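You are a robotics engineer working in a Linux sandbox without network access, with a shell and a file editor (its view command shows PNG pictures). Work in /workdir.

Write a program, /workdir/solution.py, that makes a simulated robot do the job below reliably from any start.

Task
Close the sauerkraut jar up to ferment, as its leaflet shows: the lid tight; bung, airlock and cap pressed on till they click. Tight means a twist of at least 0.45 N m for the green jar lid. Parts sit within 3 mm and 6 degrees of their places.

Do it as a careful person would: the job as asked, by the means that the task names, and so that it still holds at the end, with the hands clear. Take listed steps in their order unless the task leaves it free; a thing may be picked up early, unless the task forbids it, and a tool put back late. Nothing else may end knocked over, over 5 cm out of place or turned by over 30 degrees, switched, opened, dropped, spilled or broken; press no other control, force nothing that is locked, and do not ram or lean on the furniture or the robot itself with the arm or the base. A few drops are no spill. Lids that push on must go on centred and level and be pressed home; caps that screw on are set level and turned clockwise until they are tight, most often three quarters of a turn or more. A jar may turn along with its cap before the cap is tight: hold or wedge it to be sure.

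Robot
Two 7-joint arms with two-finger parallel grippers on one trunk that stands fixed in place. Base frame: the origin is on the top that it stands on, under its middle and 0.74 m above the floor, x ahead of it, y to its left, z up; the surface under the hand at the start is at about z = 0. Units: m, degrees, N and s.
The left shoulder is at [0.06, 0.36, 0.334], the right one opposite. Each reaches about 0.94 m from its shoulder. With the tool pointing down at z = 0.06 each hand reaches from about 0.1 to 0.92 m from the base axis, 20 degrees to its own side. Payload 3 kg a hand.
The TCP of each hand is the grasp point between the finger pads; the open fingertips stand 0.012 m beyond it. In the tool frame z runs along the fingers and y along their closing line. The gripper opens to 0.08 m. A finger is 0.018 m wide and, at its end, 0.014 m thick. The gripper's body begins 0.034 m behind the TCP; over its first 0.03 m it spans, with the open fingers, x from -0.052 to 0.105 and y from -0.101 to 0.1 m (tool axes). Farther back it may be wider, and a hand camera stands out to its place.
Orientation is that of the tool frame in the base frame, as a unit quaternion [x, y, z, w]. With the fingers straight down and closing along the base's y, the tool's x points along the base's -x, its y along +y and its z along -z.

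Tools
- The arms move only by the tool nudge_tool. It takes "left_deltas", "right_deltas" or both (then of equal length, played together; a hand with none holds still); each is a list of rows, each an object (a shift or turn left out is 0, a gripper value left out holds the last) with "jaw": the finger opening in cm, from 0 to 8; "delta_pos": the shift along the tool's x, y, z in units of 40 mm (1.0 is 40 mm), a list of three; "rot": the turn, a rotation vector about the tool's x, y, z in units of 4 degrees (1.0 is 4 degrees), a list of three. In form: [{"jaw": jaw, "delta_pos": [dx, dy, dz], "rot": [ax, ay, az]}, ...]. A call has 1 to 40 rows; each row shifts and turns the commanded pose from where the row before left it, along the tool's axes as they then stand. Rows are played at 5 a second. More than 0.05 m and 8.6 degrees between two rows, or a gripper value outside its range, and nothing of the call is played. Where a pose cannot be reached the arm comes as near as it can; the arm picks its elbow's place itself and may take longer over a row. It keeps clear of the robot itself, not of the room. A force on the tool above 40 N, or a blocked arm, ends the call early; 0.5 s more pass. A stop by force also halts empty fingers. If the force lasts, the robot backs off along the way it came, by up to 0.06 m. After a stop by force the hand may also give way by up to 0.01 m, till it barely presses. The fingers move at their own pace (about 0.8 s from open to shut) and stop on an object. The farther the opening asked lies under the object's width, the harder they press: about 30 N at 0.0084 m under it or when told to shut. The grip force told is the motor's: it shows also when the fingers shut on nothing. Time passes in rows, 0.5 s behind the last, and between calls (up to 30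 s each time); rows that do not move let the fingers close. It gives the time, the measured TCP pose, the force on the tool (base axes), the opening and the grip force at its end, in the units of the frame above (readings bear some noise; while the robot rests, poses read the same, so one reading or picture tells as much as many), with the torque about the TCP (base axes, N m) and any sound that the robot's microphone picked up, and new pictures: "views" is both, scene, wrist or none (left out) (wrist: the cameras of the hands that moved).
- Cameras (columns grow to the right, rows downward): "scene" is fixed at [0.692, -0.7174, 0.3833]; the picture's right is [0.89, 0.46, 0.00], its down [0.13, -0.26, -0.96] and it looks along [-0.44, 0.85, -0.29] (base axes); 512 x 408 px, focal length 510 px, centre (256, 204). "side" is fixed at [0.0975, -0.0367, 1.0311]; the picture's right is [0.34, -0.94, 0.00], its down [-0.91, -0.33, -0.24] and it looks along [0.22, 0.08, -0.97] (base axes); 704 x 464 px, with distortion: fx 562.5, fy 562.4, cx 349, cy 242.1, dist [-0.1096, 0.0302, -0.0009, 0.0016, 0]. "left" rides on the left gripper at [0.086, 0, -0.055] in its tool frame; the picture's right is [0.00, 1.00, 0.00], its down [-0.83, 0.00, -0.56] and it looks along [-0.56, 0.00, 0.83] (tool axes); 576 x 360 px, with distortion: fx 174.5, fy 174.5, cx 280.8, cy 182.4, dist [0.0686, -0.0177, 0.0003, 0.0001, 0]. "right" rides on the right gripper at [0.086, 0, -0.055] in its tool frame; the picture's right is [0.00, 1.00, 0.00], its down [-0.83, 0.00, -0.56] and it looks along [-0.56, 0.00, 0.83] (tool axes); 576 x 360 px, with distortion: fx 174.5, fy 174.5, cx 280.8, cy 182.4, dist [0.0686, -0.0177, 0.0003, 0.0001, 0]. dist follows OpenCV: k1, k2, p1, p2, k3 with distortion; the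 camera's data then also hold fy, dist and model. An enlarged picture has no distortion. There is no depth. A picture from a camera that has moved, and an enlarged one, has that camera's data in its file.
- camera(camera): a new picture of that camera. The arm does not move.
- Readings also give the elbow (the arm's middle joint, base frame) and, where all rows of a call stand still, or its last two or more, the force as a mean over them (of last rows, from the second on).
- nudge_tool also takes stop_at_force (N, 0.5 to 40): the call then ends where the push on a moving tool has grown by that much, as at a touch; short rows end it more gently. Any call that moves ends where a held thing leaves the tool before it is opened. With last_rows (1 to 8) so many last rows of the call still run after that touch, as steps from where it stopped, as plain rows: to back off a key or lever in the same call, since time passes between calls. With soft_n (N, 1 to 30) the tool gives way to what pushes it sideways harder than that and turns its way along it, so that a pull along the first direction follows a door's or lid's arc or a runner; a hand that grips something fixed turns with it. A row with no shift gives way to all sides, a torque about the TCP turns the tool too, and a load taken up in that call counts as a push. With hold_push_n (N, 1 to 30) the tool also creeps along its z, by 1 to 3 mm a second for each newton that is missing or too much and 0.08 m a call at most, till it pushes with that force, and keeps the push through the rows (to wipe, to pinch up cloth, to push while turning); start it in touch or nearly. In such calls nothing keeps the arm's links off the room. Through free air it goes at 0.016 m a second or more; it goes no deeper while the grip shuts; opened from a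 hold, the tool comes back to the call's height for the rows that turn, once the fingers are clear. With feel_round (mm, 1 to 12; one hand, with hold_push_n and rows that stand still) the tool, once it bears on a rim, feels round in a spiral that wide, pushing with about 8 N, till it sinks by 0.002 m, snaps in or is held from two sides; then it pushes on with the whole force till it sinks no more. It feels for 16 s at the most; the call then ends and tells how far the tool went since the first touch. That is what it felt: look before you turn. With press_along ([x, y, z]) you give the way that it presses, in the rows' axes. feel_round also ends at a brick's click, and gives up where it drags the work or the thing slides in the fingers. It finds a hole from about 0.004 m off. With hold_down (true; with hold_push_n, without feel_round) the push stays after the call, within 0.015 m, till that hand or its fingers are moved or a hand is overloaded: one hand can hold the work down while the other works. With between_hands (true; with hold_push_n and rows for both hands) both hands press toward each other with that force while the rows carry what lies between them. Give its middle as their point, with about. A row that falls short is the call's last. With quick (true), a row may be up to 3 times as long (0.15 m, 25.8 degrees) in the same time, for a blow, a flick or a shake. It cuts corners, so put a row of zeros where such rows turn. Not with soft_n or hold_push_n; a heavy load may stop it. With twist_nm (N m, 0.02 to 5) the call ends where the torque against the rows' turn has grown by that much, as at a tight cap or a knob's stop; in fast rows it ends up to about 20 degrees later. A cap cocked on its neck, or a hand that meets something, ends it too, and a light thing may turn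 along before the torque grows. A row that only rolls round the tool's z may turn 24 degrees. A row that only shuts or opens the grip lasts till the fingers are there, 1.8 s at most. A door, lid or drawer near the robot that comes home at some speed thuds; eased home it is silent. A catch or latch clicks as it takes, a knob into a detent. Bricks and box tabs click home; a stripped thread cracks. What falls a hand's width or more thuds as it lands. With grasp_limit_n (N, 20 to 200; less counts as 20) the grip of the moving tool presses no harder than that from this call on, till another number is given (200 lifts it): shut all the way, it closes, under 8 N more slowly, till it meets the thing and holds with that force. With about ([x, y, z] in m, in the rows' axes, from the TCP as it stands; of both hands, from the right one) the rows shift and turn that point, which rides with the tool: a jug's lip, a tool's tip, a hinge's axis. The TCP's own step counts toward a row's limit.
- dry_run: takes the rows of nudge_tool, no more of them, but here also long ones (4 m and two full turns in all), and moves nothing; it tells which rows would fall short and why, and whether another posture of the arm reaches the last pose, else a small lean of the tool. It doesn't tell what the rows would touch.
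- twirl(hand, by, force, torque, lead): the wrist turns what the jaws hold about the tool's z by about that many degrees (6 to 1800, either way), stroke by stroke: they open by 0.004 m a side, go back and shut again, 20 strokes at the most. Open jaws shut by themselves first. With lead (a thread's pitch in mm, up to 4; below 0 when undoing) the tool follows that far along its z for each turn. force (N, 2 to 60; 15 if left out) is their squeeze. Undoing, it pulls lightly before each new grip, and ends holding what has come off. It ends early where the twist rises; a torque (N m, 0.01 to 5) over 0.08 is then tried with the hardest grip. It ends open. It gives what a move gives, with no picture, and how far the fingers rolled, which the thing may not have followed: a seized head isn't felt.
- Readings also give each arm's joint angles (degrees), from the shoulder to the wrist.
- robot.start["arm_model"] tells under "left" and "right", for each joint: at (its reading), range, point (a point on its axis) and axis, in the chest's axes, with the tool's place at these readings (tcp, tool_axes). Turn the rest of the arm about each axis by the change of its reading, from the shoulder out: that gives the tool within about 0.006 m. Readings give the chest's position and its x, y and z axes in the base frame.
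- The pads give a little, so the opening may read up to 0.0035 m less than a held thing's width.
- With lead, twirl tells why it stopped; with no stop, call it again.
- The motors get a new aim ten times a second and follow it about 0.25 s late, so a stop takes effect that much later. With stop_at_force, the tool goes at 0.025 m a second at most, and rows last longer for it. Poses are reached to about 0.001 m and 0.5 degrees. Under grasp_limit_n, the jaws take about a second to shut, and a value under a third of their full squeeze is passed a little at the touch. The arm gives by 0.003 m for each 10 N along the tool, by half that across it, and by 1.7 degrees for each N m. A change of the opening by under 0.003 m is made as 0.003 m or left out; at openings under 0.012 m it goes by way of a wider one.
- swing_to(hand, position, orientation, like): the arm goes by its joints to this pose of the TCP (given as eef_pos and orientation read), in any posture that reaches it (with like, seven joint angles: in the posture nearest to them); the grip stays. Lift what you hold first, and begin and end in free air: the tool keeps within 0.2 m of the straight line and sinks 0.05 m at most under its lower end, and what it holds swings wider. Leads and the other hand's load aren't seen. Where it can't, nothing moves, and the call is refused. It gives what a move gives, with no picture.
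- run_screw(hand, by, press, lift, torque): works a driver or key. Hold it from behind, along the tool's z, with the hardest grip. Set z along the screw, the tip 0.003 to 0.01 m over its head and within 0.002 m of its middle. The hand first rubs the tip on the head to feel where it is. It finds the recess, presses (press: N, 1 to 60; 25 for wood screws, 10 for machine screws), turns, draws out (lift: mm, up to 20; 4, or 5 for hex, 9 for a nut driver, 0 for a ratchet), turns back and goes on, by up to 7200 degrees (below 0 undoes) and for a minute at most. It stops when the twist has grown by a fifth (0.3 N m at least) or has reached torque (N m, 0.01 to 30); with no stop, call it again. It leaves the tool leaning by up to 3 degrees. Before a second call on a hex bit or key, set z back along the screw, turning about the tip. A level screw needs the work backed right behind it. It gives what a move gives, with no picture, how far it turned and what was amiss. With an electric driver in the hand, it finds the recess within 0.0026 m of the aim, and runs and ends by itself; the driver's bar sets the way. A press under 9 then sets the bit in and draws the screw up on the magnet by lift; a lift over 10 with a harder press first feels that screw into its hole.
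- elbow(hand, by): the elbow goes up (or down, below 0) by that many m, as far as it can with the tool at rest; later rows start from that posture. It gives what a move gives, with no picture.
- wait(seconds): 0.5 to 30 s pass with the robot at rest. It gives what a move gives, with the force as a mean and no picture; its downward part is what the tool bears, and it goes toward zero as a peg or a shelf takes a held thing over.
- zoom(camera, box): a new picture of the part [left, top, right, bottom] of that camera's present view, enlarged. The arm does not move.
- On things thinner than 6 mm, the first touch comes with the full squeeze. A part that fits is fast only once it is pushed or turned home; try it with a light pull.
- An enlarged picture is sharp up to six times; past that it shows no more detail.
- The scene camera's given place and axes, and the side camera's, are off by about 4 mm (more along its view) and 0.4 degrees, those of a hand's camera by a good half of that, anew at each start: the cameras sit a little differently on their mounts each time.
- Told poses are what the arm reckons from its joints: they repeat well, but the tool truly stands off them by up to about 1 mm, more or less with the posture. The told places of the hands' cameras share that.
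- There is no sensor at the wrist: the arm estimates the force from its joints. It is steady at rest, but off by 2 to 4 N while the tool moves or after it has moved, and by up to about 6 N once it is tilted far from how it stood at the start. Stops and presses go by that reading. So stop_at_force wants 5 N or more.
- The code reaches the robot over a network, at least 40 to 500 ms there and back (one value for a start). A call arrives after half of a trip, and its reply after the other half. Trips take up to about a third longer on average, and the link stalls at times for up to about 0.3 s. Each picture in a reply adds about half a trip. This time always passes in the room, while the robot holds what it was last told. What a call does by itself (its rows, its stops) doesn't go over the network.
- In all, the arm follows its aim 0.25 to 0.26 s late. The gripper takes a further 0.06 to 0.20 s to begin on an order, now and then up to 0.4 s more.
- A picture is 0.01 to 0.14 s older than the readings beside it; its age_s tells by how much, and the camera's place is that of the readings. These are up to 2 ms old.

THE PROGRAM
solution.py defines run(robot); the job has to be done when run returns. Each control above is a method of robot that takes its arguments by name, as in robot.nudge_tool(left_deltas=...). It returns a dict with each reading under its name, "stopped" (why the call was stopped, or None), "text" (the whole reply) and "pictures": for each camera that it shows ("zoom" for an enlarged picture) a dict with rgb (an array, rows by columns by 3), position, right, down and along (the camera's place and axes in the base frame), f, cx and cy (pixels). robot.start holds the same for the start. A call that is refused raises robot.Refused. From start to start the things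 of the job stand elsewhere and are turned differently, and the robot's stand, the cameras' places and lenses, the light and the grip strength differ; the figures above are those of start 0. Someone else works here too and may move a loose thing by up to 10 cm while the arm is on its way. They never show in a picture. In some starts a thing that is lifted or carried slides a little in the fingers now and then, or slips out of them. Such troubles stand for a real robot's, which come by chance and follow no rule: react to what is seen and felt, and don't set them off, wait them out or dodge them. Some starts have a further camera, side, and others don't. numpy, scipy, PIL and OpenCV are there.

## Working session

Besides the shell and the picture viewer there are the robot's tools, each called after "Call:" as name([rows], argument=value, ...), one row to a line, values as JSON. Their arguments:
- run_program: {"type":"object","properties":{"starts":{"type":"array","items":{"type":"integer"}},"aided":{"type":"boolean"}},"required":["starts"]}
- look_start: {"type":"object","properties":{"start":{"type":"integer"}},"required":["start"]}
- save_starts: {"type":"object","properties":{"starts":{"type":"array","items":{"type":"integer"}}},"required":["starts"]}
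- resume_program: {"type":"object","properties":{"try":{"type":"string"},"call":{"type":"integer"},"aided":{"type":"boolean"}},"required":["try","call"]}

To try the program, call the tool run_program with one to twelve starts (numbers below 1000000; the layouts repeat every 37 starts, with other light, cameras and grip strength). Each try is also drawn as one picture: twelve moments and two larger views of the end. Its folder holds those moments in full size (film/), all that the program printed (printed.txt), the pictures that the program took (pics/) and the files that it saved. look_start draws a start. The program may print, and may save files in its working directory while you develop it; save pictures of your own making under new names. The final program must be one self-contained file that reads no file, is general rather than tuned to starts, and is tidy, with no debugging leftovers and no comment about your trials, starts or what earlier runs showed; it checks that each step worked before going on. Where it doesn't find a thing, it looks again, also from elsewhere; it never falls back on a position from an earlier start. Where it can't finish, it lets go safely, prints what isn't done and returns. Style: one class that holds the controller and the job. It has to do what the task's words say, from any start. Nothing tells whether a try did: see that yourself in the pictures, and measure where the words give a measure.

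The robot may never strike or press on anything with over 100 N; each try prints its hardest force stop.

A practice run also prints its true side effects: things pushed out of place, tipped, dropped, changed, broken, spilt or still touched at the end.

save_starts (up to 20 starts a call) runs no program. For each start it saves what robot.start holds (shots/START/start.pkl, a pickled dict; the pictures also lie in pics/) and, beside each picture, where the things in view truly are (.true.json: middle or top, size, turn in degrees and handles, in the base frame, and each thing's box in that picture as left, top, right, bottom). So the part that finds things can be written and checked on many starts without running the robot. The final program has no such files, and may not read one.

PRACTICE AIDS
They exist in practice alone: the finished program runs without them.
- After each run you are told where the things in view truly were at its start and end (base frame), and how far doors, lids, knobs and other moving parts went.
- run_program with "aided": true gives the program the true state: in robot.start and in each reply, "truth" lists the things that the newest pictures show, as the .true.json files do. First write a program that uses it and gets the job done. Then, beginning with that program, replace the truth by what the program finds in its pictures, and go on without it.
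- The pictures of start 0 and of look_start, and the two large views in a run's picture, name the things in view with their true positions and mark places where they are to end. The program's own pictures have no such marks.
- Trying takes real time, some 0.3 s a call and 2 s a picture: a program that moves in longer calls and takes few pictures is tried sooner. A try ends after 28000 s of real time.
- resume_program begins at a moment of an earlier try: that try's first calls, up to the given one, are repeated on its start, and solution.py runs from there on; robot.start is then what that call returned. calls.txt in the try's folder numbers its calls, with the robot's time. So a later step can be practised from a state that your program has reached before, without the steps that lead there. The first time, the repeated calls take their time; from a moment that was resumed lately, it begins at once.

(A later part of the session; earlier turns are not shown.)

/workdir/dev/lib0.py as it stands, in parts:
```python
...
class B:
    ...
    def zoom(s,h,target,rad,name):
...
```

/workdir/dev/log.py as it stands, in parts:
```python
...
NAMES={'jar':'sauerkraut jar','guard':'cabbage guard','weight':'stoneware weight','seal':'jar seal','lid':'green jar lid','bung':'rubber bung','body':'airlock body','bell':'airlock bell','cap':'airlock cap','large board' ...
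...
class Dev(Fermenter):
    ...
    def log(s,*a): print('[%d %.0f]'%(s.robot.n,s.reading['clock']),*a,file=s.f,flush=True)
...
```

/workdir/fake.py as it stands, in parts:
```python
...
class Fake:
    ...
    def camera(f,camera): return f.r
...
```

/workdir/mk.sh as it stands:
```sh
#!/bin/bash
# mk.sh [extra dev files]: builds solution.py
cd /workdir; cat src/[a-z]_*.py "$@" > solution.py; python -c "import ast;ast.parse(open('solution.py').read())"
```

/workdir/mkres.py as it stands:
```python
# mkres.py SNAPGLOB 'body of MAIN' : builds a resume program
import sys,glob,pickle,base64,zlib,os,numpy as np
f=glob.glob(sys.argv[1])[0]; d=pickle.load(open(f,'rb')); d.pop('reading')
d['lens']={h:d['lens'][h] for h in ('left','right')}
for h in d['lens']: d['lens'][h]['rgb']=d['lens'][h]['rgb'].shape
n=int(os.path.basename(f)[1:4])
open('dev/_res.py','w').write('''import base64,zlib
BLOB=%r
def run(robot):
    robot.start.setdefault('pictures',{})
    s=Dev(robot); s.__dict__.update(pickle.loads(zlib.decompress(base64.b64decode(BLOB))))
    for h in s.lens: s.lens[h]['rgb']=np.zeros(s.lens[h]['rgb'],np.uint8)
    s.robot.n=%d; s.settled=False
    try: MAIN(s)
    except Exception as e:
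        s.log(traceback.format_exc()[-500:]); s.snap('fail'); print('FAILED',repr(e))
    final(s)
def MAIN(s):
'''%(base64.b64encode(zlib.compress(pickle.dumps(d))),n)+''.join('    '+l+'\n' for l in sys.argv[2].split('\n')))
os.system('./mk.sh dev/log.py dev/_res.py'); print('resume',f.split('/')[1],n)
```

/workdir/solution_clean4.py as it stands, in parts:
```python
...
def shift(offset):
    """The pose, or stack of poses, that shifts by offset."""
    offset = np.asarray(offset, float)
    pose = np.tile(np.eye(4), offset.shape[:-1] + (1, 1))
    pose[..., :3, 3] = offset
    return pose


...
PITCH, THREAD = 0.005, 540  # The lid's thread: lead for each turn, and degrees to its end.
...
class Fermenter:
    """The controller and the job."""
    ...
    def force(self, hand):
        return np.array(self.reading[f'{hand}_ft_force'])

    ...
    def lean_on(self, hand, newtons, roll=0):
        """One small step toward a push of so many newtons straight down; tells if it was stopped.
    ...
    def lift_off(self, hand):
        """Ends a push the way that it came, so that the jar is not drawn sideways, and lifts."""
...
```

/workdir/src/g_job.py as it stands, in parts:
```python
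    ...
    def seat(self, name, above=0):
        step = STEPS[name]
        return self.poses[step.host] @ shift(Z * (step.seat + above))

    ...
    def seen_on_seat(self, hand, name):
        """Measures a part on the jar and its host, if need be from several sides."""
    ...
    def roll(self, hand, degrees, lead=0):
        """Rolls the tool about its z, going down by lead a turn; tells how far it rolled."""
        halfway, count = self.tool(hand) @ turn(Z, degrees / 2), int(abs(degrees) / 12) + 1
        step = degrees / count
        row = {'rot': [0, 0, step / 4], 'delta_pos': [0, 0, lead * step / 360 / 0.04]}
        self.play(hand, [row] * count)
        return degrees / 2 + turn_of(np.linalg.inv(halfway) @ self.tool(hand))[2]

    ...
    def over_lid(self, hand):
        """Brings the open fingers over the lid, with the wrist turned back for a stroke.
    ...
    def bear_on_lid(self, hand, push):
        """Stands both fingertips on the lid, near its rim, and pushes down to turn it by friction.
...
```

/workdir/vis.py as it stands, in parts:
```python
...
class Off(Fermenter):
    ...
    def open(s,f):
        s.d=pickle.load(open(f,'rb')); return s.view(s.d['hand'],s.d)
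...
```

```bash
cd /workdir && cat > dev/x6.txt <<'E'
h='left'; s.hand=h; s.stack.append('lid'); s.poses['lid']=s.seat('lid',0.0028); s.thread_left=207; s.tw=[]
def st():
    T={}
    for c in ('scene','left','side'):
        try: r=s.robot.r.camera(camera=c)
        except Exception: continue
        T.update({t['name']:t for t in r['truth']})
    return ' '.join('%s %s y%d t%s'%(k,np.int32(np.round(np.array(T[NAMES[k]]['centre'])*1000)),T[NAMES[k]]['yaw'],T[NAMES[k]]['tilt']) for k in ('jar','lid','seal','guard','weight') if NAMES[k] in T)
s.seen_on_seat(h,'lid'); s.over_lid(h); s.log(st()); s.bear_on_lid(h,14.4)
for i in range(36):
    Fermenter.roll(s,h,6,PITCH); o='%d/%d/%d'%(100*s.reading[h+'_torque'][2],s.force(h)[2],np.hypot(*s.force(h)[:2]))
    if i%3==2: s.lean_on(h,14.4)
    s.log('@',i,o,st())
s.lift_off(h)
E
python mkres.py 'runs/103_start1/s141_*.pkl' "$(cat dev/x6.txt)"
```

```text
resume 103_start1 141
```

Call:
resume_program(try="103_start1", call=206, aided=true)

```text
start 1: the program ran to its end; ended at 335 s after 183 calls; force stops 0; side effects: none; picture: runs/115_start1/film.png
truly, at the start (base frame, m): sauerkraut jar middle [0.284, 0.055, 0.059], turned 57.0 degrees; cabbage guard middle [0.196, 0.396, 0.027], turned 123.0 degrees; stoneware weight middle [0.227, 0.227, 0.024], turned -106.0 degrees; jar seal middle [0.318, 0.462, 0.011], turned -14.0 degrees; airlock bell middle [0.264, -0.099, 0.027], turned -46.0 degrees; green jar lid middle [0.369, 0.242, 0.028], turned -88.0 degrees; rubber bung middle [0.394, -0.231, 0.013], turned 81.0 degrees; airlock body middle [0.361, -0.117, 0.027], turned -62.0 degrees; airlock cap middle [0.221, -0.205, 0.013], turned 57.0 degrees; fermenting jar leaflet middle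 [0.566, 0.097, 0.133], turned -93.0 degrees; airlock board middle [0.305, -0.14, 0.017], turned -90.0 degrees
truly, at the end (base frame, m): sauerkraut jar middle [0.286, 0.055, 0.059], turned 49.0 degrees; stoneware weight middle [0.285, 0.054, 0.098], turned -129.0 degrees; airlock bell middle [0.264, -0.099, 0.027], turned -46.0 degrees; green jar lid middle [0.286, 0.055, 0.124], turned 105.0 degrees; rubber bung middle [0.394, -0.231, 0.013], turned 81.0 degrees; airlock body middle [0.361, -0.117, 0.027], turned -62.0 degrees; airlock cap middle [0.221, -0.205, 0.013], turned 57.0 degrees; airlock board middle [0.305, -0.14, 0.017], turned -90.0 degrees; fermenting jar leaflet middle [0.566, 0.097, 0.133], turned -93.0 degrees; jar parts board middle [0.307, 0.3, 0.005], turned -88.0 degrees
```

```bash
cd /workdir && ./lg $(ls runs | tail -1) 250
```

```text
/workdir/runs/115_start1
[144 259] v0 check_host jar OK sup 0.76 fill -0.87 at [284.9  55.4  59.5] tilt 0.4 err [-0.1  0.4  0.5] 0 0.1s
[145 259] v1 seen_on_seat lid OK sup 0.88 fill 0.79 at [284.9  55.1 126.8] tilt 0.4 err [-0.1  0.1 -0.2] 0 0.1s
[145 259] * off seat lid True [0.2 2.8 0.7]
[152 272] jar [285  55  59] y57 t0 lid [285  55 127] y-40 t0 weight [284  54  98] y-120 t0
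[153 272] * bear on lid 207 jar 57 rel 97
[159 279] * borne 1.6 [ 2.7  2.  13. ]
[160 280] @ 0 16/13/0 jar [285  55  59] y57 t0 lid [285  55 127] y-46 t0 weight [284  54  98] y-120 t0
[161 281] @ 1 -4/12/2 jar [285  55  59] y57 t0 lid [285  55 127] y-52 t0 weight [284  54  98] y-120 t0
[163 283] @ 2 10/12/1 jar [285  55  59] y57 t0 lid [285  55 126] y-58 t0 weight [284  54  98] y-120 t0
[164 284] @ 3 6/11/2 jar [285  55  59] y57 t0 lid [285  55 126] y-64 t0 weight [284  54  98] y-120 t0
[165 285] @ 4 7/11/2 jar [285  55  59] y57 t0 lid [285  55 126] y-70 t0 weight [284  54  98] y-120 t0
[167 287] @ 5 8/11/2 jar [285  55  59] y57 t0 lid [285  55 126] y-76 t0 weight [284  54  98] y-120 t0
[168 288] @ 6 5/15/1 jar [285  55  59] y57 t0 lid [285  55 126] y-82 t0 weight [284  54  98] y-120 t0
[169 289] @ 7 2/14/1 jar [285  55  59] y57 t0 lid [285  55 126] y-88 t0 weight [284  54  98] y-120 t0
[171 291] @ 8 -3/15/1 jar [285  55  59] y57 t0 lid [285  55 126] y-94 t0 weight [284  54  98] y-120 t0
[172 292] @ 9 11/16/1 jar [285  55  59] y57 t0 lid [285  55 126] y-100 t0 weight [284  54  98] y-120 t0
[173 294] @ 10 3/15/2 jar [285  55  59] y57 t0 lid [285  55 126] y-106 t0 weight [284  54  98] y-120 t0
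[175 296] @ 11 34/14/1 jar [285  55  59] y54 t0 lid [285  55 126] y-111 t0 weight [285  54  98] y-124 t0
[176 297] @ 12 39/15/1 jar [285  55  59] y49 t0 lid [285  55 126] y-117 t0 weight [285  54  98] y-128 t0
[177 298] @ 13 10/15/1 jar [286  55  59] y49 t0 lid [286  55 126] y-123 t0 weight [285  54  98] y-129 t0
[179 300] @ 14 14/16/2 jar [286  55  59] y49 t0 lid [286  55 126] y-129 t0 weight [285  54  98] y-129 t0
[180 301] @ 15 11/15/2 jar [286  55  59] y49 t0 lid [286  55 126] y-135 t0 weight [285  54  98] y-129 t0
[181 302] @ 16 17/15/2 jar [286  55  59] y49 t0 lid [286  55 125] y-141 t0 weight [285  54  98] y-129 t0
[183 304] @ 17 22/15/2 jar [286  55  59] y49 t0 lid [286  55 125] y-147 t0 weight [285  54  98] y-129 t0
[184 305] @ 18 12/15/2 jar [286  55  59] y49 t0 lid [286  55 125] y-153 t0 weight [285  54  98] y-129 t0
[185 306] @ 19 -6/14/2 jar [286  55  59] y49 t0 lid [286  55 125] y-159 t0 weight [285  54  98] y-129 t0
[187 308] @ 20 20/14/2 jar [286  55  59] y49 t0 lid [286  55 125] y-165 t0 weight [285  54  98] y-129 t0
[188 309] @ 21 6/15/2 jar [286  55  59] y49 t0 lid [286  55 125] y-171 t0 weight [285  54  98] y-129 t0
[189 310] @ 22 4/14/2 jar [286  55  59] y49 t0 lid [286  55 125] y-177 t0 weight [285  54  98] y-129 t0
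[191 312] @ 23 24/15/2 jar [286  55  59] y49 t0 lid [286  55 125] y177 t0 weight [285  54  98] y-129 t0
[192 313] @ 24 6/12/1 jar [286  55  59] y49 t0 lid [286  55 125] y171 t0 weight [285  54  98] y-129 t0
[193 314] @ 25 -8/13/1 jar [286  55  59] y49 t0 lid [286  55 125] y165 t0 weight [285  54  98] y-129 t0
[195 316] @ 26 13/15/3 jar [286  55  59] y49 t0 lid [286  55 125] y159 t0 weight [285  54  98] y-129 t0
[196 318] @ 27 2/12/1 jar [286  55  59] y49 t0 lid [286  55 125] y153 t0 weight [285  54  98] y-129 t0
[197 319] @ 28 6/12/1 jar [286  55  59] y49 t0 lid [286  55 124] y147 t0 weight [285  54  98] y-129 t0
[199 321] @ 29 -10/13/1 jar [286  55  59] y49 t0 lid [286  55 124] y141 t0 weight [285  54  98] y-129 t0
[200 322] @ 30 -1/16/2 jar [286  55  59] y49 t0 lid [286  55 124] y135 t0 weight [285  54  98] y-129 t0
[201 323] @ 31 8/15/2 jar [286  55  59] y49 t0 lid [286  55 124] y129 t0 weight [285  54  98] y-129 t0
[203 325] @ 32 7/16/2 jar [286  55  59] y49 t0 lid [286  55 124] y123 t0 weight [285  54  98] y-129 t0
[204 326] @ 33 3/13/1 jar [286  55  59] y49 t0 lid [286  55 124] y117 t0 weight [285  54  98] y-129 t0
[205 327] @ 34 -2/13/1 jar [286  55  59] y49 t0 lid [286  55 124] y111 t0 weight [285  54  98] y-129 t0
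[207 329] @ 35 9/12/0 jar [286  55  59] y49 t0 lid [286  55 124] y105 t0 weight [285  54  98] y-129 t0
[213 335] FINAL weight [-1 -1 98] t0 lid [  0   0 124] t0 bung [ 108 -286   13] t0 body [  75 -172   27] t90 bell [ -22 -154   27] t0 cap [ -65 -260   13] t19
```

```bash
cd /workdir && python - <<'E'
import pickle,glob
for r,rng in (('103_start1',range(38,54)),('101_start1',range(37,57)),('102_start1',range(37,52))):
    print(r)
    for i in rng:
        f='runs/%s/v%03d.pkl'%(r,i)
        try: d=pickle.load(open(f,'rb'))
        except Exception as e: continue
        T=d['truth']; s=T['jar seal']; j=T['sauerkraut jar']; l=T['green jar lid']
        print(i,d.get('by'),d.get('name'),'seal',s['centre'],s['yaw'],s['tilt'],s.get('size'),'jar',j['centre'],j['yaw'],'lid',l['centre'][2],l['yaw'])
print(s); print(l)
E
```

```text
103_start1
38 check_host jar seal [0.285, 0.055, 0.155] -58.0 0 [0.092, 0.092, 0.012] jar [0.284, 0.055, 0.059] 57.0 lid 0.028 -88.0
39 check_host jar seal [0.284, 0.055, 0.122] -58.0 0 [0.092, 0.092, 0.012] jar [0.284, 0.055, 0.059] 57.0 lid 0.028 -88.0
40 seen_on_seat seal seal [0.284, 0.055, 0.122] -58.0 0 [0.092, 0.092, 0.012] jar [0.284, 0.055, 0.059] 57.0 lid 0.028 -88.0
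41 inspect lid seal [0.284, 0.055, 0.117] -58.0 0 [0.092, 0.092, 0.012] jar [0.284, 0.055, 0.059] 57.0 lid 0.028 -88.0
42 take lid seal [0.284, 0.055, 0.117] -58.0 0 [0.092, 0.092, 0.012] jar [0.284, 0.055, 0.059] 57.0 lid 0.028 -88.0
43 check_load lid seal [0.284, 0.055, 0.117] -58.0 0 [0.092, 0.092, 0.012] jar [0.284, 0.055, 0.059] 57.0 lid 0.17 -91.0
44 check_host jar seal [0.284, 0.055, 0.117] -58.0 0 [0.092, 0.092, 0.012] jar [0.284, 0.055, 0.059] 57.0 lid 0.17 -91.0
45 check_host jar seal [0.284, 0.055, 0.117] -58.0 0 [0.092, 0.092, 0.012] jar [0.284, 0.055, 0.059] 57.0 lid 0.131 -91.0
46 seen_on_seat lid seal [0.284, 0.055, 0.117] -58.0 0 [0.092, 0.092, 0.012] jar [0.284, 0.055, 0.059] 57.0 lid 0.131 -91.0
47 check_host jar seal [0.285, 0.056, 0.118] -56.0 2 [0.092, 0.092, 0.012] jar [0.285, 0.055, 0.059] 57.0 lid 0.127 -40.0
48 seen_on_seat lid seal [0.285, 0.056, 0.118] -56.0 2 [0.092, 0.092, 0.012] jar [0.285, 0.055, 0.059] 57.0 lid 0.127 -40.0
49 check_host jar seal [0.287, 0.056, 0.118] -108.0 0 [0.092, 0.092, 0.012] jar [0.288, 0.056, 0.059] 26.0 lid 0.124 119.0
50 seen_on_seat lid seal [0.287, 0.056, 0.118] -108.0 0 [0.092, 0.092, 0.012] jar [0.288, 0.056, 0.059] 26.0 lid 0.124 119.0
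51 check_host jar seal [0.287, 0.056, 0.117] -108.0 0 [0.092, 0.092, 0.012] jar [0.288, 0.056, 0.059] 25.0 lid 0.124 67.0
52 seen_on_seat lid seal [0.287, 0.056, 0.117] -108.0 0 [0.092, 0.092, 0.012] jar [0.288, 0.056, 0.059] 25.0 lid 0.124 67.0
101_start1
37 check_host jar seal [0.285, 0.054, 0.122] -83.0 0 [0.092, 0.092, 0.012] jar [0.284, 0.055, 0.059] 57.0 lid 0.028 -88.0
38 seen_on_seat seal seal [0.285, 0.054, 0.122] -83.0 0 [0.092, 0.092, 0.012] jar [0.284, 0.055, 0.059] 57.0 lid 0.028 -88.0
39 inspect lid seal [0.285, 0.054, 0.117] -83.0 0 [0.092, 0.092, 0.012] jar [0.284, 0.055, 0.059] 57.0 lid 0.028 -88.0
40 take lid seal [0.285, 0.054, 0.117] -83.0 0 [0.092, 0.092, 0.012] jar [0.284, 0.055, 0.059] 57.0 lid 0.028 -88.0
41 inspect lid seal [0.285, 0.054, 0.117] -83.0 0 [0.092, 0.092, 0.012] jar [0.284, 0.055, 0.059] 57.0 lid 0.028 -87.0
42 take lid seal [0.285, 0.054, 0.117] -83.0 0 [0.092, 0.092, 0.012] jar [0.284, 0.055, 0.059] 57.0 lid 0.028 -87.0
43 check_load lid seal [0.285, 0.054, 0.117] -83.0 0 [0.092, 0.092, 0.012] jar [0.284, 0.055, 0.059] 57.0 lid 0.17 -95.0
44 check_host jar seal [0.285, 0.054, 0.117] -83.0 0 [0.092, 0.092, 0.012] jar [0.284, 0.055, 0.059] 57.0 lid 0.17 -95.0
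45 check_host jar seal [0.284, 0.054, 0.117] -83.0 0 [0.092, 0.092, 0.012] jar [0.284, 0.055, 0.059] 57.0 lid 0.131 -95.0
46 seen_on_seat lid seal [0.284, 0.054, 0.117] -83.0 0 [0.092, 0.092, 0.012] jar [0.284, 0.055, 0.059] 57.0 lid 0.131 -95.0
47 check_host jar seal [0.284, 0.054, 0.117] -83.0 0 [0.092, 0.092, 0.012] jar [0.284, 0.055, 0.059] 57.0 lid 0.127 -40.0
48 seen_on_seat lid seal [0.284, 0.054, 0.117] -83.0 0 [0.092, 0.092, 0.012] jar [0.284, 0.055, 0.059] 57.0 lid 0.127 -40.0
49 check_host jar seal [0.288, 0.054, 0.117] -89.0 0 [0.092, 0.092, 0.012] jar [0.288, 0.055, 0.059] 52.0 lid 0.124 85.0
50 None None seal [0.288, 0.054, 0.117] -89.0 0 [0.092, 0.092, 0.012] jar [0.288, 0.055, 0.059] 52.0 lid 0.124 85.0
51 search lid seal [0.288, 0.054, 0.117] -89.0 0 [0.092, 0.092, 0.012] jar [0.288, 0.055, 0.059] 52.0 lid 0.124 85.0
52 check_host jar seal [0.288, 0.054, 0.117] -89.0 0 [0.092, 0.092, 0.012] jar [0.288, 0.055, 0.059] 52.0 lid 0.124 85.0
53 seen_on_seat lid seal [0.288, 0.054, 0.117] -89.0 0 [0.092, 0.092, 0.012] jar [0.288, 0.055, 0.059] 52.0 lid 0.124 85.0
54 check_host jar seal [0.288, 0.054, 0.117] -89.0 0 [0.092, 0.092, 0.012] jar [0.288, 0.055, 0.059] 52.0 lid 0.123 74.0
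55 seen_on_seat lid seal [0.288, 0.054, 0.117] -89.0 0 [0.092, 0.092, 0.012] jar [0.288, 0.055, 0.059] 52.0 lid 0.123 74.0
56 inspect bung seal [0.288, 0.054, 0.117] -89.0 0 [0.092, 0.092, 0.012] jar [0.288, 0.055, 0.059] 52.0 lid 0.123 74.0
102_start1
37 check_host jar seal [0.285, 0.055, 0.121] -83.0 0 [0.092, 0.092, 0.012] jar [0.284, 0.055, 0.059] 57.0 lid 0.028 -88.0
38 seen_on_seat seal seal [0.285, 0.055, 0.121] -83.0 0 [0.092, 0.092, 0.012] jar [0.284, 0.055, 0.059] 57.0 lid 0.028 -88.0
39 inspect lid seal [0.285, 0.054, 0.117] -83.0 0 [0.092, 0.092, 0.012] jar [0.284, 0.055, 0.059] 57.0 lid 0.028 -88.0
40 take lid seal [0.285, 0.054, 0.117] -83.0 0 [0.092, 0.092, 0.012] jar [0.284, 0.055, 0.059] 57.0 lid 0.028 -88.0
41 check_load lid seal [0.285, 0.054, 0.117] -83.0 0 [0.092, 0.092, 0.012] jar [0.284, 0.055, 0.059] 57.0 lid 0.171 -98.0
42 check_host jar seal [0.285, 0.054, 0.117] -83.0 0 [0.092, 0.092, 0.012] jar [0.284, 0.055, 0.059] 57.0 lid 0.171 -98.0
43 check_host jar seal [0.285, 0.054, 0.117] -83.0 0 [0.092, 0.092, 0.012] jar [0.284, 0.055, 0.059] 57.0 lid 0.131 -98.0
44 seen_on_seat lid seal [0.285, 0.054, 0.117] -83.0 0 [0.092, 0.092, 0.012] jar [0.284, 0.055, 0.059] 57.0 lid 0.131 -98.0
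45 check_host jar seal [0.285, 0.055, 0.117] -83.0 0 [0.092, 0.092, 0.012] jar [0.284, 0.055, 0.059] 57.0 lid 0.127 -47.0
46 seen_on_seat lid seal [0.285, 0.055, 0.117] -83.0 0 [0.092, 0.092, 0.012] jar [0.284, 0.055, 0.059] 57.0 lid 0.127 -47.0
47 check_host jar seal [0.285, 0.054, 0.117] -83.0 0 [0.092, 0.092, 0.012] jar [0.285, 0.055, 0.059] 57.0 lid 0.124 82.0
48 seen_on_seat lid seal [0.285, 0.054, 0.117] -83.0 0 [0.092, 0.092, 0.012] jar [0.285, 0.055, 0.059] 57.0 lid 0.124 82.0
49 check_host jar seal [0.285, 0.055, 0.117] -86.0 0 [0.092, 0.092, 0.012] jar [0.285, 0.055, 0.059] 54.0 lid 0.123 73.0
50 seen_on_seat lid seal [0.285, 0.055, 0.117] -86.0 0 [0.092, 0.092, 0.012] jar [0.285, 0.055, 0.059] 54.0 lid 0.123 73.0
51 inspect bung seal [0.285, 0.055, 0.117] -86.0 0 [0.092, 0.092, 0.012] jar [0.285, 0.055, 0.059] 54.0 lid 0.123 73.0
{'name': 'jar seal', 'centre': [0.285, 0.055, 0.117], 'size': [0.092, 0.092, 0.012], 'yaw': -86.0, 'tilt': 0, 'foot_top_z': [0.111, 0.123]}
{'name': 'green jar lid', 'centre': [0.285, 0.055, 0.123], 'size': [0.101, 0.101, 0.037], 'yaw': 73.0, 'tilt': 0, 'foot_top_z': [0.105, 0.142]}
```

```bash
cd /workdir && python - <<'E'
import pickle,glob,re,os
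for r in sorted(glob.glob('runs/10[1236]_*')):
    seq=[]
    for f in sorted(glob.glob(r+'/v*.pkl')):
        d=pickle.load(open(f,'rb'))
        st=d['state']['stack']; T=d['truth']
        if 'seal' in st and 'jar seal' in T:
            s=T['jar seal']; j=T['sauerkraut jar']
            e=(round((s['centre'][0]-j['centre'][0])*1000),round((s['centre'][1]-j['centre'][1])*1000),round(s['centre'][2]*1000),s['tilt'],int((s['yaw']-j['yaw'])%360))
            tag='L' if 'lid' in st else ''
            if not seq or seq[-1][1][2:]!=e[2:]: seq.append((tag,e))
    pr=[l for l in open(r+'/log.txt') if '* press' in l][:1]
    print(os.path.basename(r),re.sub(r'.*press','',pr[0]).strip() if pr else '',' '.join('%s%s'%(t,list(e)) for t,e in seq).replace(', ',','))
E
grep -c snap runs/102_start1/log.txt; grep snap runs/102_start1/log.txt | cut -c1-260
```

```text
101_start1 [ 0.5  2.1 26.8] -0.0 [1,-1,122,0,220] [1,-1,117,0,220] L[0,-1,117,0,219]
101_start11 [ 0.1 -1.1 26.3] 0.9 [1,0,122,0,227] [1,0,117,0,227]
101_start12 [-0.3 -0.5 25.6] 0.5 [1,0,121,1,76] [1,0,117,0,76]
101_start129 [-1.9  2.4 25.2] 0.8 [0,0,120,1,229] [1,-1,117,0,229] L[1,-1,117,0,228] L[0,-1,118,1,227] L[-1,-1,117,0,226]
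101_start130 [ 0.3  0.7 26.1] 0.5 [0,0,123,1,339] [0,0,117,0,339] L[0,0,117,0,338] L[0,0,117,0,339]
101_start134 [-0.7  2.6 26.1] 0.4 [0,0,121,0,327] [1,0,117,0,327]
101_start161 [ 0.2 -0.9 25.2] 0.3 [1,0,121,0,243] [1,-1,117,0,243] L[1,0,117,0,244] L[1,0,117,0,243]
101_start163 [ 0.8 -0.2 26.1] 1.0 [-1,-1,122,1,334] [0,-1,117,0,334]
101_start169 [-1.8 -0.4 25.6] 0.7 [0,0,123,0,314] [0,0,117,0,314] L[0,0,117,0,313]
101_start17 [-1.3  2.  25.1] 0.1 [1,-1,123,0,333] [1,-1,117,0,333]
101_start22 [-2.1  0.3 25.8] 0.6 [0,0,122,1,35] [0,0,117,0,35]
101_start5 [-0.7  0.6 26.4] 0.0 [0,0,121,0,41] [0,-1,117,0,41] L[1,-1,117,0,42]
102_start1 [ 0.4  0.9 27.7] 0.2 [1,0,121,0,220] [1,-1,117,0,220]
102_start12 [ 0.3  1.4 25.2] 0.5 [-1,0,122,0,19] [-1,-1,117,0,19] L[0,0,117,0,20] L[1,0,117,0,19]
102_start163 [ 0.5 -0.3 26.1] 0.5 [0,-1,122,0,300] [0,-1,117,0,300]
102_start58 [ 2.1  0.4 26.5] 0.2 [-1,0,122,0,320] [0,0,117,0,320] L[-1,0,117,0,319] L[-1,1,117,0,318] L[0,1,117,0,317]
102_start60 [-2.4  3.  27.2] 0.6 [0,-1,122,0,307] [1,-1,117,0,307] L[0,-1,117,0,306] L[-1,0,117,0,307]
102_start62 [-2.6  1.2 27.2] 0.3 [0,0,122,0,250] [0,0,117,0,250]
102_start64 [-2.9  0.4 25.6] 0.5 [1,0,122,0,24] [1,0,117,0,24] L[0,0,117,0,23]
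102_start66 [-0.1  1.5 27.9] -0.1 [0,0,121,0,261] [1,-1,117,0,261]
102_start68 [-0.5  0.6 26.2] -0.1 [0,-1,122,0,283] [1,0,117,0,283]
102_start70 [-1.   3.4 26. ] 0.5 [0,-1,121,0,6] [1,-1,117,0,6] L[1,-1,117,0,5]
102_start72 [ 1.5  0.3 25.7] 0.2 [0,-1,122,0,204] [0,-1,117,0,204] L[0,-1,117,0,205]
102_start73 [-1.2  2.5 27.4] 0.9 [0,0,122,0,242] [1,0,117,0,241]
103_start1 [-3.8  1.  25.3] 0.7 [0,0,122,0,245] [0,0,117,0,245] L[0,1,118,2,247] L[-1,0,118,0,226] L[-1,0,117,0,227]
103_start12 [-1.7 -0.4 25.2] -0.2 [1,0,122,0,12] [1,0,117,0,12] L[0,-1,117,0,13] L[0,0,117,0,12]
103_start163 [-0.3  0.1 26.3] 0.4 [1,0,123,0,325] [1,0,117,0,325]
103_start62 [-1.   2.8 25.2] -0.3 [0,0,118,1,252] [1,-1,117,0,252]
103_start68 [-0.7  1.9 27.4] 0.3 [1,0,122,0,322] [1,0,117,0,322] L[1,0,117,0,320]
103_start72 [-0.2 -0.6 26.7] -0.2 [0,-1,122,0,155] [0,-1,117,0,155] L[-1,-1,117,0,156] L[0,0,117,0,157] L[0,0,117,0,156]
106_start10 [ 0.3  0.5 25.5] 0.1 [0,0,121,0,349] [1,0,117,0,349]
106_start195 [ 0.6  1.7 27.2] 0.4 [0,-1,122,0,22] [0,0,117,0,22] L[0,0,117,0,23] L[0,0,117,0,22]
106_start47 [-0.5  1.7 25.3] -0.1 [0,-1,121,0,32] [0,-1,117,0,32] L[0,0,117,0,31]
3
[337 424]    nudge_tool right {}  ['heard: snap'] F [ 1.2  0.4 13.7] T [-0.15, 0.54, 0.14] at [285.5  54.5 165.8]
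[378 483]    nudge_tool right {}  ['heard: snap'] F [ 0.2 -2.8 14.6] T [-0.16, 0.44, 0.04] at [285.3  55.4 220.8]
[441 569]    nudge_tool right {}  ['heard: snap'] F [ 2.5 -0.1  9.3] T [-0.39, 0.52, 0.1] at [285.2  54.7 225. ]
```

```bash
cd /workdir && cat > dev/x6.txt <<'E'
h='left'; s.hand=h; s.stack.append('lid'); s.poses['lid']=s.seat('lid',0.0072); s.thread_left=540; s.tw=[]
def st():
    T={t['name']:t for t in s.robot.r.zoom(camera='left',box=[144,60,432,240])['truth']}
    return ' '.join('%s %s y%d t%s'%(k,np.int32(np.round(np.array(T[NAMES[k]]['centre'])*1000)),T[NAMES[k]]['yaw'],T[NAMES[k]]['tilt']) for k in ('jar','lid','seal','guard','weight') if NAMES[k] in T)
s.seen_on_seat(h,'lid'); s.log(st()); s.over_lid(h); s.log(st()); s.bear_on_lid(h,14.4); s.log(st())
for i in range(9):
    Fermenter.roll(s,h,35,PITCH); o='%d/%d/%d'%(100*s.reading[h+'_torque'][2],s.force(h)[2],np.hypot(*s.force(h)[:2]))
    s.lean_on(h,14.4)
    s.log('@',i,o,st())
s.lift_off(h); s.log(st())
E
python mkres.py 'runs/103_start1/s141_*.pkl' "$(cat dev/x6.txt)"; sed -n 160,168p runs/103_start1/calls.txt
```

```text
resume 103_start1 141
160 209.2 s nudge_tool
161 210.7 s nudge_tool
162 212.0 s nudge_tool
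163 213.0 s nudge_tool
164 213.7 s nudge_tool
165 214.8 s wait
166 214.9 s zoom
167 215.1 s zoom
168 217.6 s swing_to
```

Call:
resume_program(try="103_start1", call=167, aided=true)

```text
start 1: the program ran to its end; ended at 259 s after 53 calls; force stops 0; side effects: none; picture: runs/116_start1/film.png
truly, at the start (base frame, m): sauerkraut jar middle [0.284, 0.055, 0.059], turned 57.0 degrees; cabbage guard middle [0.196, 0.396, 0.027], turned 123.0 degrees; stoneware weight middle [0.227, 0.227, 0.024], turned -106.0 degrees; jar seal middle [0.318, 0.462, 0.011], turned -14.0 degrees; airlock bell middle [0.264, -0.099, 0.027], turned -46.0 degrees; green jar lid middle [0.369, 0.242, 0.028], turned -88.0 degrees; rubber bung middle [0.394, -0.231, 0.013], turned 81.0 degrees; airlock body middle [0.361, -0.117, 0.027], turned -62.0 degrees; airlock cap middle [0.221, -0.205, 0.013], turned 57.0 degrees; fermenting jar leaflet middle [0.566, 0.097, 0.133], turned -93.0 degrees; airlock board middle [0.305, -0.14, 0.017], turned -90.0 degrees
truly, at the end (base frame, m): sauerkraut jar middle [0.284, 0.055, 0.059], turned 57.0 degrees; cabbage guard middle [0.284, 0.055, 0.097], turned 63.0 degrees; stoneware weight middle [0.284, 0.054, 0.098], turned -120.0 degrees; jar seal middle [0.284, 0.055, 0.117], turned -58.0 degrees; airlock bell middle [0.264, -0.099, 0.027], turned -46.0 degrees; green jar lid middle [0.284, 0.055, 0.127], turned -46.0 degrees; rubber bung middle [0.394, -0.231, 0.013], turned 81.0 degrees; airlock body middle [0.361, -0.117, 0.027], turned -62.0 degrees; airlock cap middle [0.221, -0.205, 0.013], turned 57.0 degrees; airlock board middle [0.305, -0.14, 0.017], turned -90.0 degrees; fermenting jar leaflet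 middle [0.566, 0.097, 0.133], turned -93.0 degrees; jar parts board middle [0.307, 0.3, 0.005], turned -88.0 degrees
```

```bash
cd /workdir && ./lg $(ls runs | tail -1) 250
cat > dev/x6.txt <<'E'
h='left'; s.hand=h; s.stack.append('lid'); s.poses['lid']=s.seat('lid',0.0028); s.thread_left=207; s.tw=[]
def st():
    T={t['name']:t for t in s.robot.r.zoom(camera='left',box=[144,60,432,240])['truth']}
    return ' '.join('%s %s y%d t%s'%(k,np.int32(np.round(np.array(T[NAMES[k]]['centre'])*1000)),T[NAMES[k]]['yaw'],T[NAMES[k]]['tilt']) for k in ('jar','lid','seal','guard','weight') if NAMES[k] in T)
s.seen_on_seat(h,'lid'); s.log(st()); s.over_lid(h); s.log(st()); s.bear_on_lid(h,24); s.log(st())
for i in range(6):
    Fermenter.roll(s,h,35,PITCH); o='%d/%d/%d'%(100*s.reading[h+'_torque'][2],s.force(h)[2],np.hypot(*s.force(h)[:2]))
    s.lean_on(h,24)
    s.log('@',i,o,st())
s.lift_off(h); s.log(st())
E
python mkres.py 'runs/103_start1/s141_*.pkl' "$(cat dev/x6.txt)"
```

```text
/workdir/runs/116_start1
[144 217] v0 check_host jar OK sup 0.86 fill -0.83 at [283.5  55.3  59.3] tilt 0.3 err [-0.5  0.3  0.3] 0 0.1s
[145 217] v1 seen_on_seat lid OK sup 0.87 fill 0.65 at [284.   55.1 130.9] tilt 0.2 err [-0.   0.1 -0.1] 0 0.1s
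[145 217] * off seat lid True [0.1 7.1 0.2]
[145 217] jar [284  55  59] y57 t0 lid [284  55 131] y-91 t0 seal [284  55 117] y-58 t0 guard [284  55  97] y63 t0 weight [284  54  98] y-120 t0
[150 226] jar [284  55  59] y57 t0 lid [284  55 131] y-91 t0 seal [284  55 117] y-58 t0 guard [284  55  97] y63 t0 weight [284  54  98] y-120 t0
[151 226] * bear on lid 540 jar 57 rel 148
[157 233] * borne 1.8 [-1.6  0.8 13.6]
[157 233] jar [284  55  59] y57 t0 lid [284  55 131] y-91 t0 seal [284  55 117] y-58 t0 guard [284  55  97] y63 t0 weight [284  54  98] y-120 t0
[159 236] @ 0 11/14/2 jar [284  55  59] y57 t0 lid [284  55 131] y-126 t0 seal [284  55 117] y-58 t0 guard [284  55  97] y63 t0 weight [284  54  98] y-120 t0
[161 238] @ 1 -2/13/4 jar [284  55  59] y57 t0 lid [284  55 130] y-161 t0 seal [284  55 117] y-58 t0 guard [284  55  97] y63 t0 weight [284  54  98] y-120 t0
[163 240] @ 2 7/14/6 jar [284  55  59] y57 t0 lid [284  55 130] y164 t0 seal [284  55 117] y-58 t0 guard [284  55  97] y63 t0 weight [284  54  98] y-120 t0
[165 242] @ 3 4/14/4 jar [284  55  59] y57 t0 lid [284  55 129] y129 t0 seal [284  55 117] y-58 t0 guard [284  55  97] y63 t0 weight [284  54  98] y-120 t0
[167 244] @ 4 -2/15/3 jar [284  55  59] y57 t0 lid [284  55 129] y94 t0 seal [284  55 117] y-58 t0 guard [284  55  97] y63 t0 weight [284  54  98] y-120 t0
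[169 247] @ 5 14/15/1 jar [284  55  59] y57 t0 lid [284  55 128] y59 t0 seal [284  55 117] y-58 t0 guard [284  55  97] y63 t0 weight [284  54  98] y-120 t0
[171 249] @ 6 18/11/3 jar [284  55  59] y57 t0 lid [284  55 128] y24 t0 seal [284  55 117] y-58 t0 guard [284  55  97] y63 t0 weight [284  54  98] y-120 t0
[173 251] @ 7 5/14/0 jar [284  55  59] y57 t0 lid [284  55 127] y-10 t0 seal [284  55 117] y-58 t0 guard [284  55  97] y63 t0 weight [284  54  98] y-120 t0
[175 254] @ 8 -11/13/0 jar [284  55  59] y57 t0 lid [284  55 127] y-46 t0 seal [284  55 117] y-58 t0 guard [284  55  97] y63 t0 weight [284  54  98] y-120 t0
[180 259] jar [284  55  59] y57 t0 lid [284  55 127] y-46 t0 seal [284  55 117] y-58 t0 guard [284  55  97] y63 t0 weight [284  54  98] y-120 t0
[181 259] FINAL guard [ 0  0 97] t0 weight [ 0 -1 98] t0 seal [  0   0 117] t0 lid [  0   0 127] t0 bung [ 110 -286   13] t0 body [  77 -172   27] t90 bell [ -20 -154   27] t0 cap [ -63 -260   13] t19
resume 103_start1 141
```

Call:
resume_program(try="103_start1", call=206, aided=true)

```text
start 1: the program ran to its end; ended at 300 s after 48 calls; force stops 0; side effects: none; picture: runs/117_start1/film.png
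truly, at the start (base frame, m): sauerkraut jar middle [0.284, 0.055, 0.059], turned 57.0 degrees; cabbage guard middle [0.196, 0.396, 0.027], turned 123.0 degrees; stoneware weight middle [0.227, 0.227, 0.024], turned -106.0 degrees; jar seal middle [0.318, 0.462, 0.011], turned -14.0 degrees; airlock bell middle [0.264, -0.099, 0.027], turned -46.0 degrees; green jar lid middle [0.369, 0.242, 0.028], turned -88.0 degrees; rubber bung middle [0.394, -0.231, 0.013], turned 81.0 degrees; airlock body middle [0.361, -0.117, 0.027], turned -62.0 degrees; airlock cap middle [0.221, -0.205, 0.013], turned 57.0 degrees; fermenting jar leaflet middle [0.566, 0.097, 0.133], turned -93.0 degrees; airlock board middle [0.305, -0.14, 0.017], turned -90.0 degrees
truly, at the end (base frame, m): sauerkraut jar middle [0.286, 0.056, 0.059], turned 50.0 degrees; stoneware weight middle [0.285, 0.055, 0.098], turned -127.0 degrees; airlock bell middle [0.264, -0.099, 0.027], turned -46.0 degrees; green jar lid middle [0.286, 0.056, 0.124], turned 110.0 degrees; rubber bung middle [0.394, -0.231, 0.013], turned 81.0 degrees; airlock body middle [0.361, -0.117, 0.027], turned -62.0 degrees; airlock cap middle [0.221, -0.205, 0.013], turned 57.0 degrees; airlock board middle [0.305, -0.14, 0.017], turned -90.0 degrees; fermenting jar leaflet middle [0.566, 0.097, 0.133], turned -93.0 degrees; jar parts board middle [0.307, 0.3, 0.005], turned -88.0 degrees
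```

```bash
cd /workdir && ./lg $(ls runs | tail -1) 250
```

```text
/workdir/runs/117_start1
[144 259] v0 check_host jar OK sup 0.77 fill -0.87 at [285.   55.4  59.5] tilt 0.4 err [-0.   0.4  0.5] 0 0.1s
[145 259] v1 seen_on_seat lid OK sup 0.87 fill 0.79 at [284.9  55.1 126.8] tilt 0.4 err [-0.1  0.1 -0.2] 0 0.1s
[145 259] * off seat lid True [0.2 2.8 0.7]
[145 259] jar [285  55  59] y57 t0 lid [285  55 127] y-40 t0 weight [284  54  98] y-120 t0
[152 272] jar [285  55  59] y57 t0 lid [285  55 127] y-40 t0 weight [284  54  98] y-120 t0
[153 272] * bear on lid 207 jar 57 rel 97
[160 281] * borne 1.5 [ 1.1  2.3 22.6]
[160 281] jar [285  55  59] y57 t0 lid [285  55 127] y-40 t0 weight [284  54  98] y-120 t0
[162 283] @ 0 3/22/2 jar [285  55  59] y57 t0 lid [285  55 126] y-75 t0 weight [284  54  98] y-120 t0
[164 285] @ 1 26/21/3 jar [285  55  59] y57 t0 lid [285  55 126] y-110 t0 weight [284  55  98] y-120 t0
[166 287] @ 2 34/25/3 jar [286  56  59] y50 t0 lid [286  56 125] y-144 t0 weight [285  56  98] y-127 t0
[168 290] @ 3 0/25/4 jar [286  56  59] y50 t0 lid [286  56 125] y-180 t0 weight [285  55  98] y-127 t0
[170 292] @ 4 10/26/6 jar [286  56  59] y50 t0 lid [286  56 124] y145 t0 weight [285  55  98] y-127 t0
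[172 294] @ 5 9/27/7 jar [286  56  59] y50 t0 lid [286  56 124] y110 t0 weight [285  55  98] y-127 t0
[178 300] jar [286  56  59] y50 t0 lid [286  56 124] y110 t0 weight [285  55  98] y-127 t0
[179 300] FINAL weight [-1 -1 98] t0 lid [  0   0 124] t0 bung [ 108 -287   13] t0 body [  75 -173   27] t90 bell [ -22 -155   27] t0 cap [ -65 -261   13] t19
```

```bash
cd /workdir && ./mk.sh && cmp solution.py solution_clean4.py && echo clean-ok
cat > dev/x6.txt <<'E'
import os
rng=np.random.default_rng(int.from_bytes(os.urandom(4),'little'))
h='left'; s.hand=h; s.stack.append('lid'); s.poses['lid']=s.seat('lid',0.0028); s.thread_left=207; s.tw=[]
push=PUSH
def st():
    T={t['name']:t for t in s.robot.r.zoom(camera='left',box=[144,60,432,240])['truth']}
    return ' '.join('%s %s y%d t%s'%(k,np.int32(np.round(np.array(T[NAMES[k]]['centre'])*1000)),T[NAMES[k]]['yaw'],T[NAMES[k]]['tilt']) for k in ('jar','lid','seal','guard','weight') if NAMES[k] in T)
s.seen_on_seat(h,'lid'); off=rng.normal(0,0.0005,3)*[1,1,0]; s.poses['lid']=shift(off)@s.poses['lid']; s.over_lid(h); s.bear_on_lid(h,push); out=[]
for a in (rng.uniform(5,35),35,35,35,35):
    Fermenter.roll(s,h,a,PITCH); out.append('%d/%d/%d'%(100*s.reading[h+'_torque'][2],s.force(h)[2],np.hypot(*s.force(h)[:2])))
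    s.lean_on(h,push)
s.lift_off(h); print('@',push,off*1000,' '.join(out),st())
E
python mkres.py 'runs/103_start1/s141_*.pkl' "$(sed 's/PUSH/14.4/' dev/x6.txt)"
```

```text
clean-ok
resume 103_start1 141
```

Call:
resume_program(try="103_start1", call=206, aided=true)

```text
start 1: the program ran to its end; ended at 294 s after 34 calls; force stops 0; side effects: none; picture: runs/118_start1/film.png
truly, at the start (base frame, m): sauerkraut jar middle [0.284, 0.055, 0.059], turned 57.0 degrees; cabbage guard middle [0.196, 0.396, 0.027], turned 123.0 degrees; stoneware weight middle [0.227, 0.227, 0.024], turned -106.0 degrees; jar seal middle [0.318, 0.462, 0.011], turned -14.0 degrees; airlock bell middle [0.264, -0.099, 0.027], turned -46.0 degrees; green jar lid middle [0.369, 0.242, 0.028], turned -88.0 degrees; rubber bung middle [0.394, -0.231, 0.013], turned 81.0 degrees; airlock body middle [0.361, -0.117, 0.027], turned -62.0 degrees; airlock cap middle [0.221, -0.205, 0.013], turned 57.0 degrees; fermenting jar leaflet middle [0.566, 0.097, 0.133], turned -93.0 degrees; airlock board middle [0.305, -0.14, 0.017], turned -90.0 degrees
truly, at the end (base frame, m): sauerkraut jar middle [0.288, 0.054, 0.059], turned 4.0 degrees; stoneware weight middle [0.287, 0.053, 0.098], turned -173.0 degrees; airlock bell middle [0.264, -0.099, 0.027], turned -46.0 degrees; green jar lid middle [0.288, 0.054, 0.125], turned 173.0 degrees; rubber bung middle [0.394, -0.231, 0.013], turned 81.0 degrees; airlock body middle [0.361, -0.117, 0.027], turned -62.0 degrees; airlock cap middle [0.221, -0.205, 0.013], turned 57.0 degrees; airlock board middle [0.305, -0.14, 0.017], turned -90.0 degrees; fermenting jar leaflet middle [0.566, 0.097, 0.133], turned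 -93.0 degrees; jar parts board middle [0.307, 0.3, 0.005], turned -88.0 degrees
@ 14.4 [ 0.2 -0.8  0. ] 3/11/0 -5/14/5 4/15/4 48/13/3 44/16/2 jar [288  54  59] y4 t0 lid [288  54 125] y173 t0 weight [287  53  98] y-173 t0
```

Call:
resume_program(try="103_start1", call=206, aided=true)

```text
start 1: the program ran to its end; ended at 295 s after 35 calls; force stops 0; side effects: none; picture: runs/119_start1/film.png
truly, at the start (base frame, m): sauerkraut jar middle [0.284, 0.055, 0.059], turned 57.0 degrees; cabbage guard middle [0.196, 0.396, 0.027], turned 123.0 degrees; stoneware weight middle [0.227, 0.227, 0.024], turned -106.0 degrees; jar seal middle [0.318, 0.462, 0.011], turned -14.0 degrees; airlock bell middle [0.264, -0.099, 0.027], turned -46.0 degrees; green jar lid middle [0.369, 0.242, 0.028], turned -88.0 degrees; rubber bung middle [0.394, -0.231, 0.013], turned 81.0 degrees; airlock body middle [0.361, -0.117, 0.027], turned -62.0 degrees; airlock cap middle [0.221, -0.205, 0.013], turned 57.0 degrees; fermenting jar leaflet middle [0.566, 0.097, 0.133], turned -93.0 degrees; airlock board middle [0.305, -0.14, 0.017], turned -90.0 degrees
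truly, at the end (base frame, m): sauerkraut jar middle [0.288, 0.056, 0.059], turned 0.0 degrees; stoneware weight middle [0.288, 0.056, 0.098], turned -178.0 degrees; airlock bell middle [0.264, -0.099, 0.027], turned -46.0 degrees; green jar lid middle [0.288, 0.056, 0.125], turned 159.0 degrees; rubber bung middle [0.394, -0.231, 0.013], turned 81.0 degrees; airlock body middle [0.361, -0.117, 0.027], turned -62.0 degrees; airlock cap middle [0.221, -0.205, 0.013], turned 57.0 degrees; airlock board middle [0.305, -0.14, 0.017], turned -90.0 degrees; fermenting jar leaflet middle [0.566, 0.097, 0.133], turned -93.0 degrees; jar parts board middle [0.307, 0.3, 0.005], turned -88.0 degrees
@ 14.4 [ 1.5  0.1 -0. ] 2/11/2 -15/14/6 21/14/1 6/17/1 16/15/3 jar [288  56  59] y0 t0 lid [288  56 125] y159 t0 weight [288  56  98] y-178 t0
```

Call:
resume_program(try="103_start1", call=206, aided=true)

```text
start 1: the program ran to its end; ended at 296 s after 35 calls; force stops 0; side effects: none; picture: runs/120_start1/film.png
truly, at the start (base frame, m): sauerkraut jar middle [0.284, 0.055, 0.059], turned 57.0 degrees; cabbage guard middle [0.196, 0.396, 0.027], turned 123.0 degrees; stoneware weight middle [0.227, 0.227, 0.024], turned -106.0 degrees; jar seal middle [0.318, 0.462, 0.011], turned -14.0 degrees; airlock bell middle [0.264, -0.099, 0.027], turned -46.0 degrees; green jar lid middle [0.369, 0.242, 0.028], turned -88.0 degrees; rubber bung middle [0.394, -0.231, 0.013], turned 81.0 degrees; airlock body middle [0.361, -0.117, 0.027], turned -62.0 degrees; airlock cap middle [0.221, -0.205, 0.013], turned 57.0 degrees; fermenting jar leaflet middle [0.566, 0.097, 0.133], turned -93.0 degrees; airlock board middle [0.305, -0.14, 0.017],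 turned -90.0 degrees
truly, at the end (base frame, m): sauerkraut jar middle [0.287, 0.056, 0.059], turned -8.0 degrees; stoneware weight middle [0.286, 0.056, 0.098], turned 175.0 degrees; airlock bell middle [0.264, -0.099, 0.027], turned -46.0 degrees; green jar lid middle [0.287, 0.056, 0.125], turned 158.0 degrees; rubber bung middle [0.394, -0.231, 0.013], turned 81.0 degrees; airlock body middle [0.361, -0.117, 0.027], turned -62.0 degrees; airlock cap middle [0.221, -0.205, 0.013], turned 57.0 degrees; airlock board middle [0.305, -0.14, 0.017], turned -90.0 degrees; fermenting jar leaflet middle [0.566, 0.097, 0.133], turned -93.0 degrees; jar parts board middle [0.307, 0.3, 0.005], turned -88.0 degrees
@ 14.4 [ 0.   0.2 -0. ] 2/13/2 2/13/3 -7/14/1 31/14/2 6/16/0 jar [287  56  59] y-8 t0 lid [287  56 125] y158 t0 weight [286  56  98] y175 t0
```

Call:
resume_program(try="103_start1", call=206, aided=true)

```text
start 1: the program ran to its end; ended at 294 s after 34 calls; force stops 0; side effects: none; picture: runs/121_start1/film.png
truly, at the start (base frame, m): sauerkraut jar middle [0.284, 0.055, 0.059], turned 57.0 degrees; cabbage guard middle [0.196, 0.396, 0.027], turned 123.0 degrees; stoneware weight middle [0.227, 0.227, 0.024], turned -106.0 degrees; jar seal middle [0.318, 0.462, 0.011], turned -14.0 degrees; airlock bell middle [0.264, -0.099, 0.027], turned -46.0 degrees; green jar lid middle [0.369, 0.242, 0.028], turned -88.0 degrees; rubber bung middle [0.394, -0.231, 0.013], turned 81.0 degrees; airlock body middle [0.361, -0.117, 0.027], turned -62.0 degrees; airlock cap middle [0.221, -0.205, 0.013], turned 57.0 degrees; fermenting jar leaflet middle [0.566, 0.097, 0.133], turned -93.0 degrees; airlock board middle [0.305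, -0.14, 0.017], turned -90.0 degrees
truly, at the end (base frame, m): sauerkraut jar middle [0.285, 0.055, 0.059], turned 46.0 degrees; stoneware weight middle [0.284, 0.055, 0.098], turned -131.0 degrees; airlock bell middle [0.264, -0.099, 0.027], turned -46.0 degrees; green jar lid middle [0.285, 0.055, 0.125], turned 163.0 degrees; rubber bung middle [0.394, -0.231, 0.013], turned 81.0 degrees; airlock body middle [0.361, -0.117, 0.027], turned -62.0 degrees; airlock cap middle [0.221, -0.205, 0.013], turned 57.0 degrees; airlock board middle [0.305, -0.14, 0.017], turned -90.0 degrees; fermenting jar leaflet middle [0.566, 0.097, 0.133], turned -93.0 degrees; jar parts board middle [0.307, 0.3, 0.005], turned -88.0 degrees
@ 14.4 [-0.4 -0.1  0. ] 6/11/1 -8/13/3 16/15/2 5/15/2 -11/15/3 jar [285  55  59] y46 t0 lid [285  55 125] y163 t0 weight [284  55  98] y-131 t0
```

```bash
cd /workdir && python mkres.py 'runs/103_start1/s141_*.pkl' "$(sed 's/PUSH/25/' dev/x6.txt)"
```

```text
resume 103_start1 141
```

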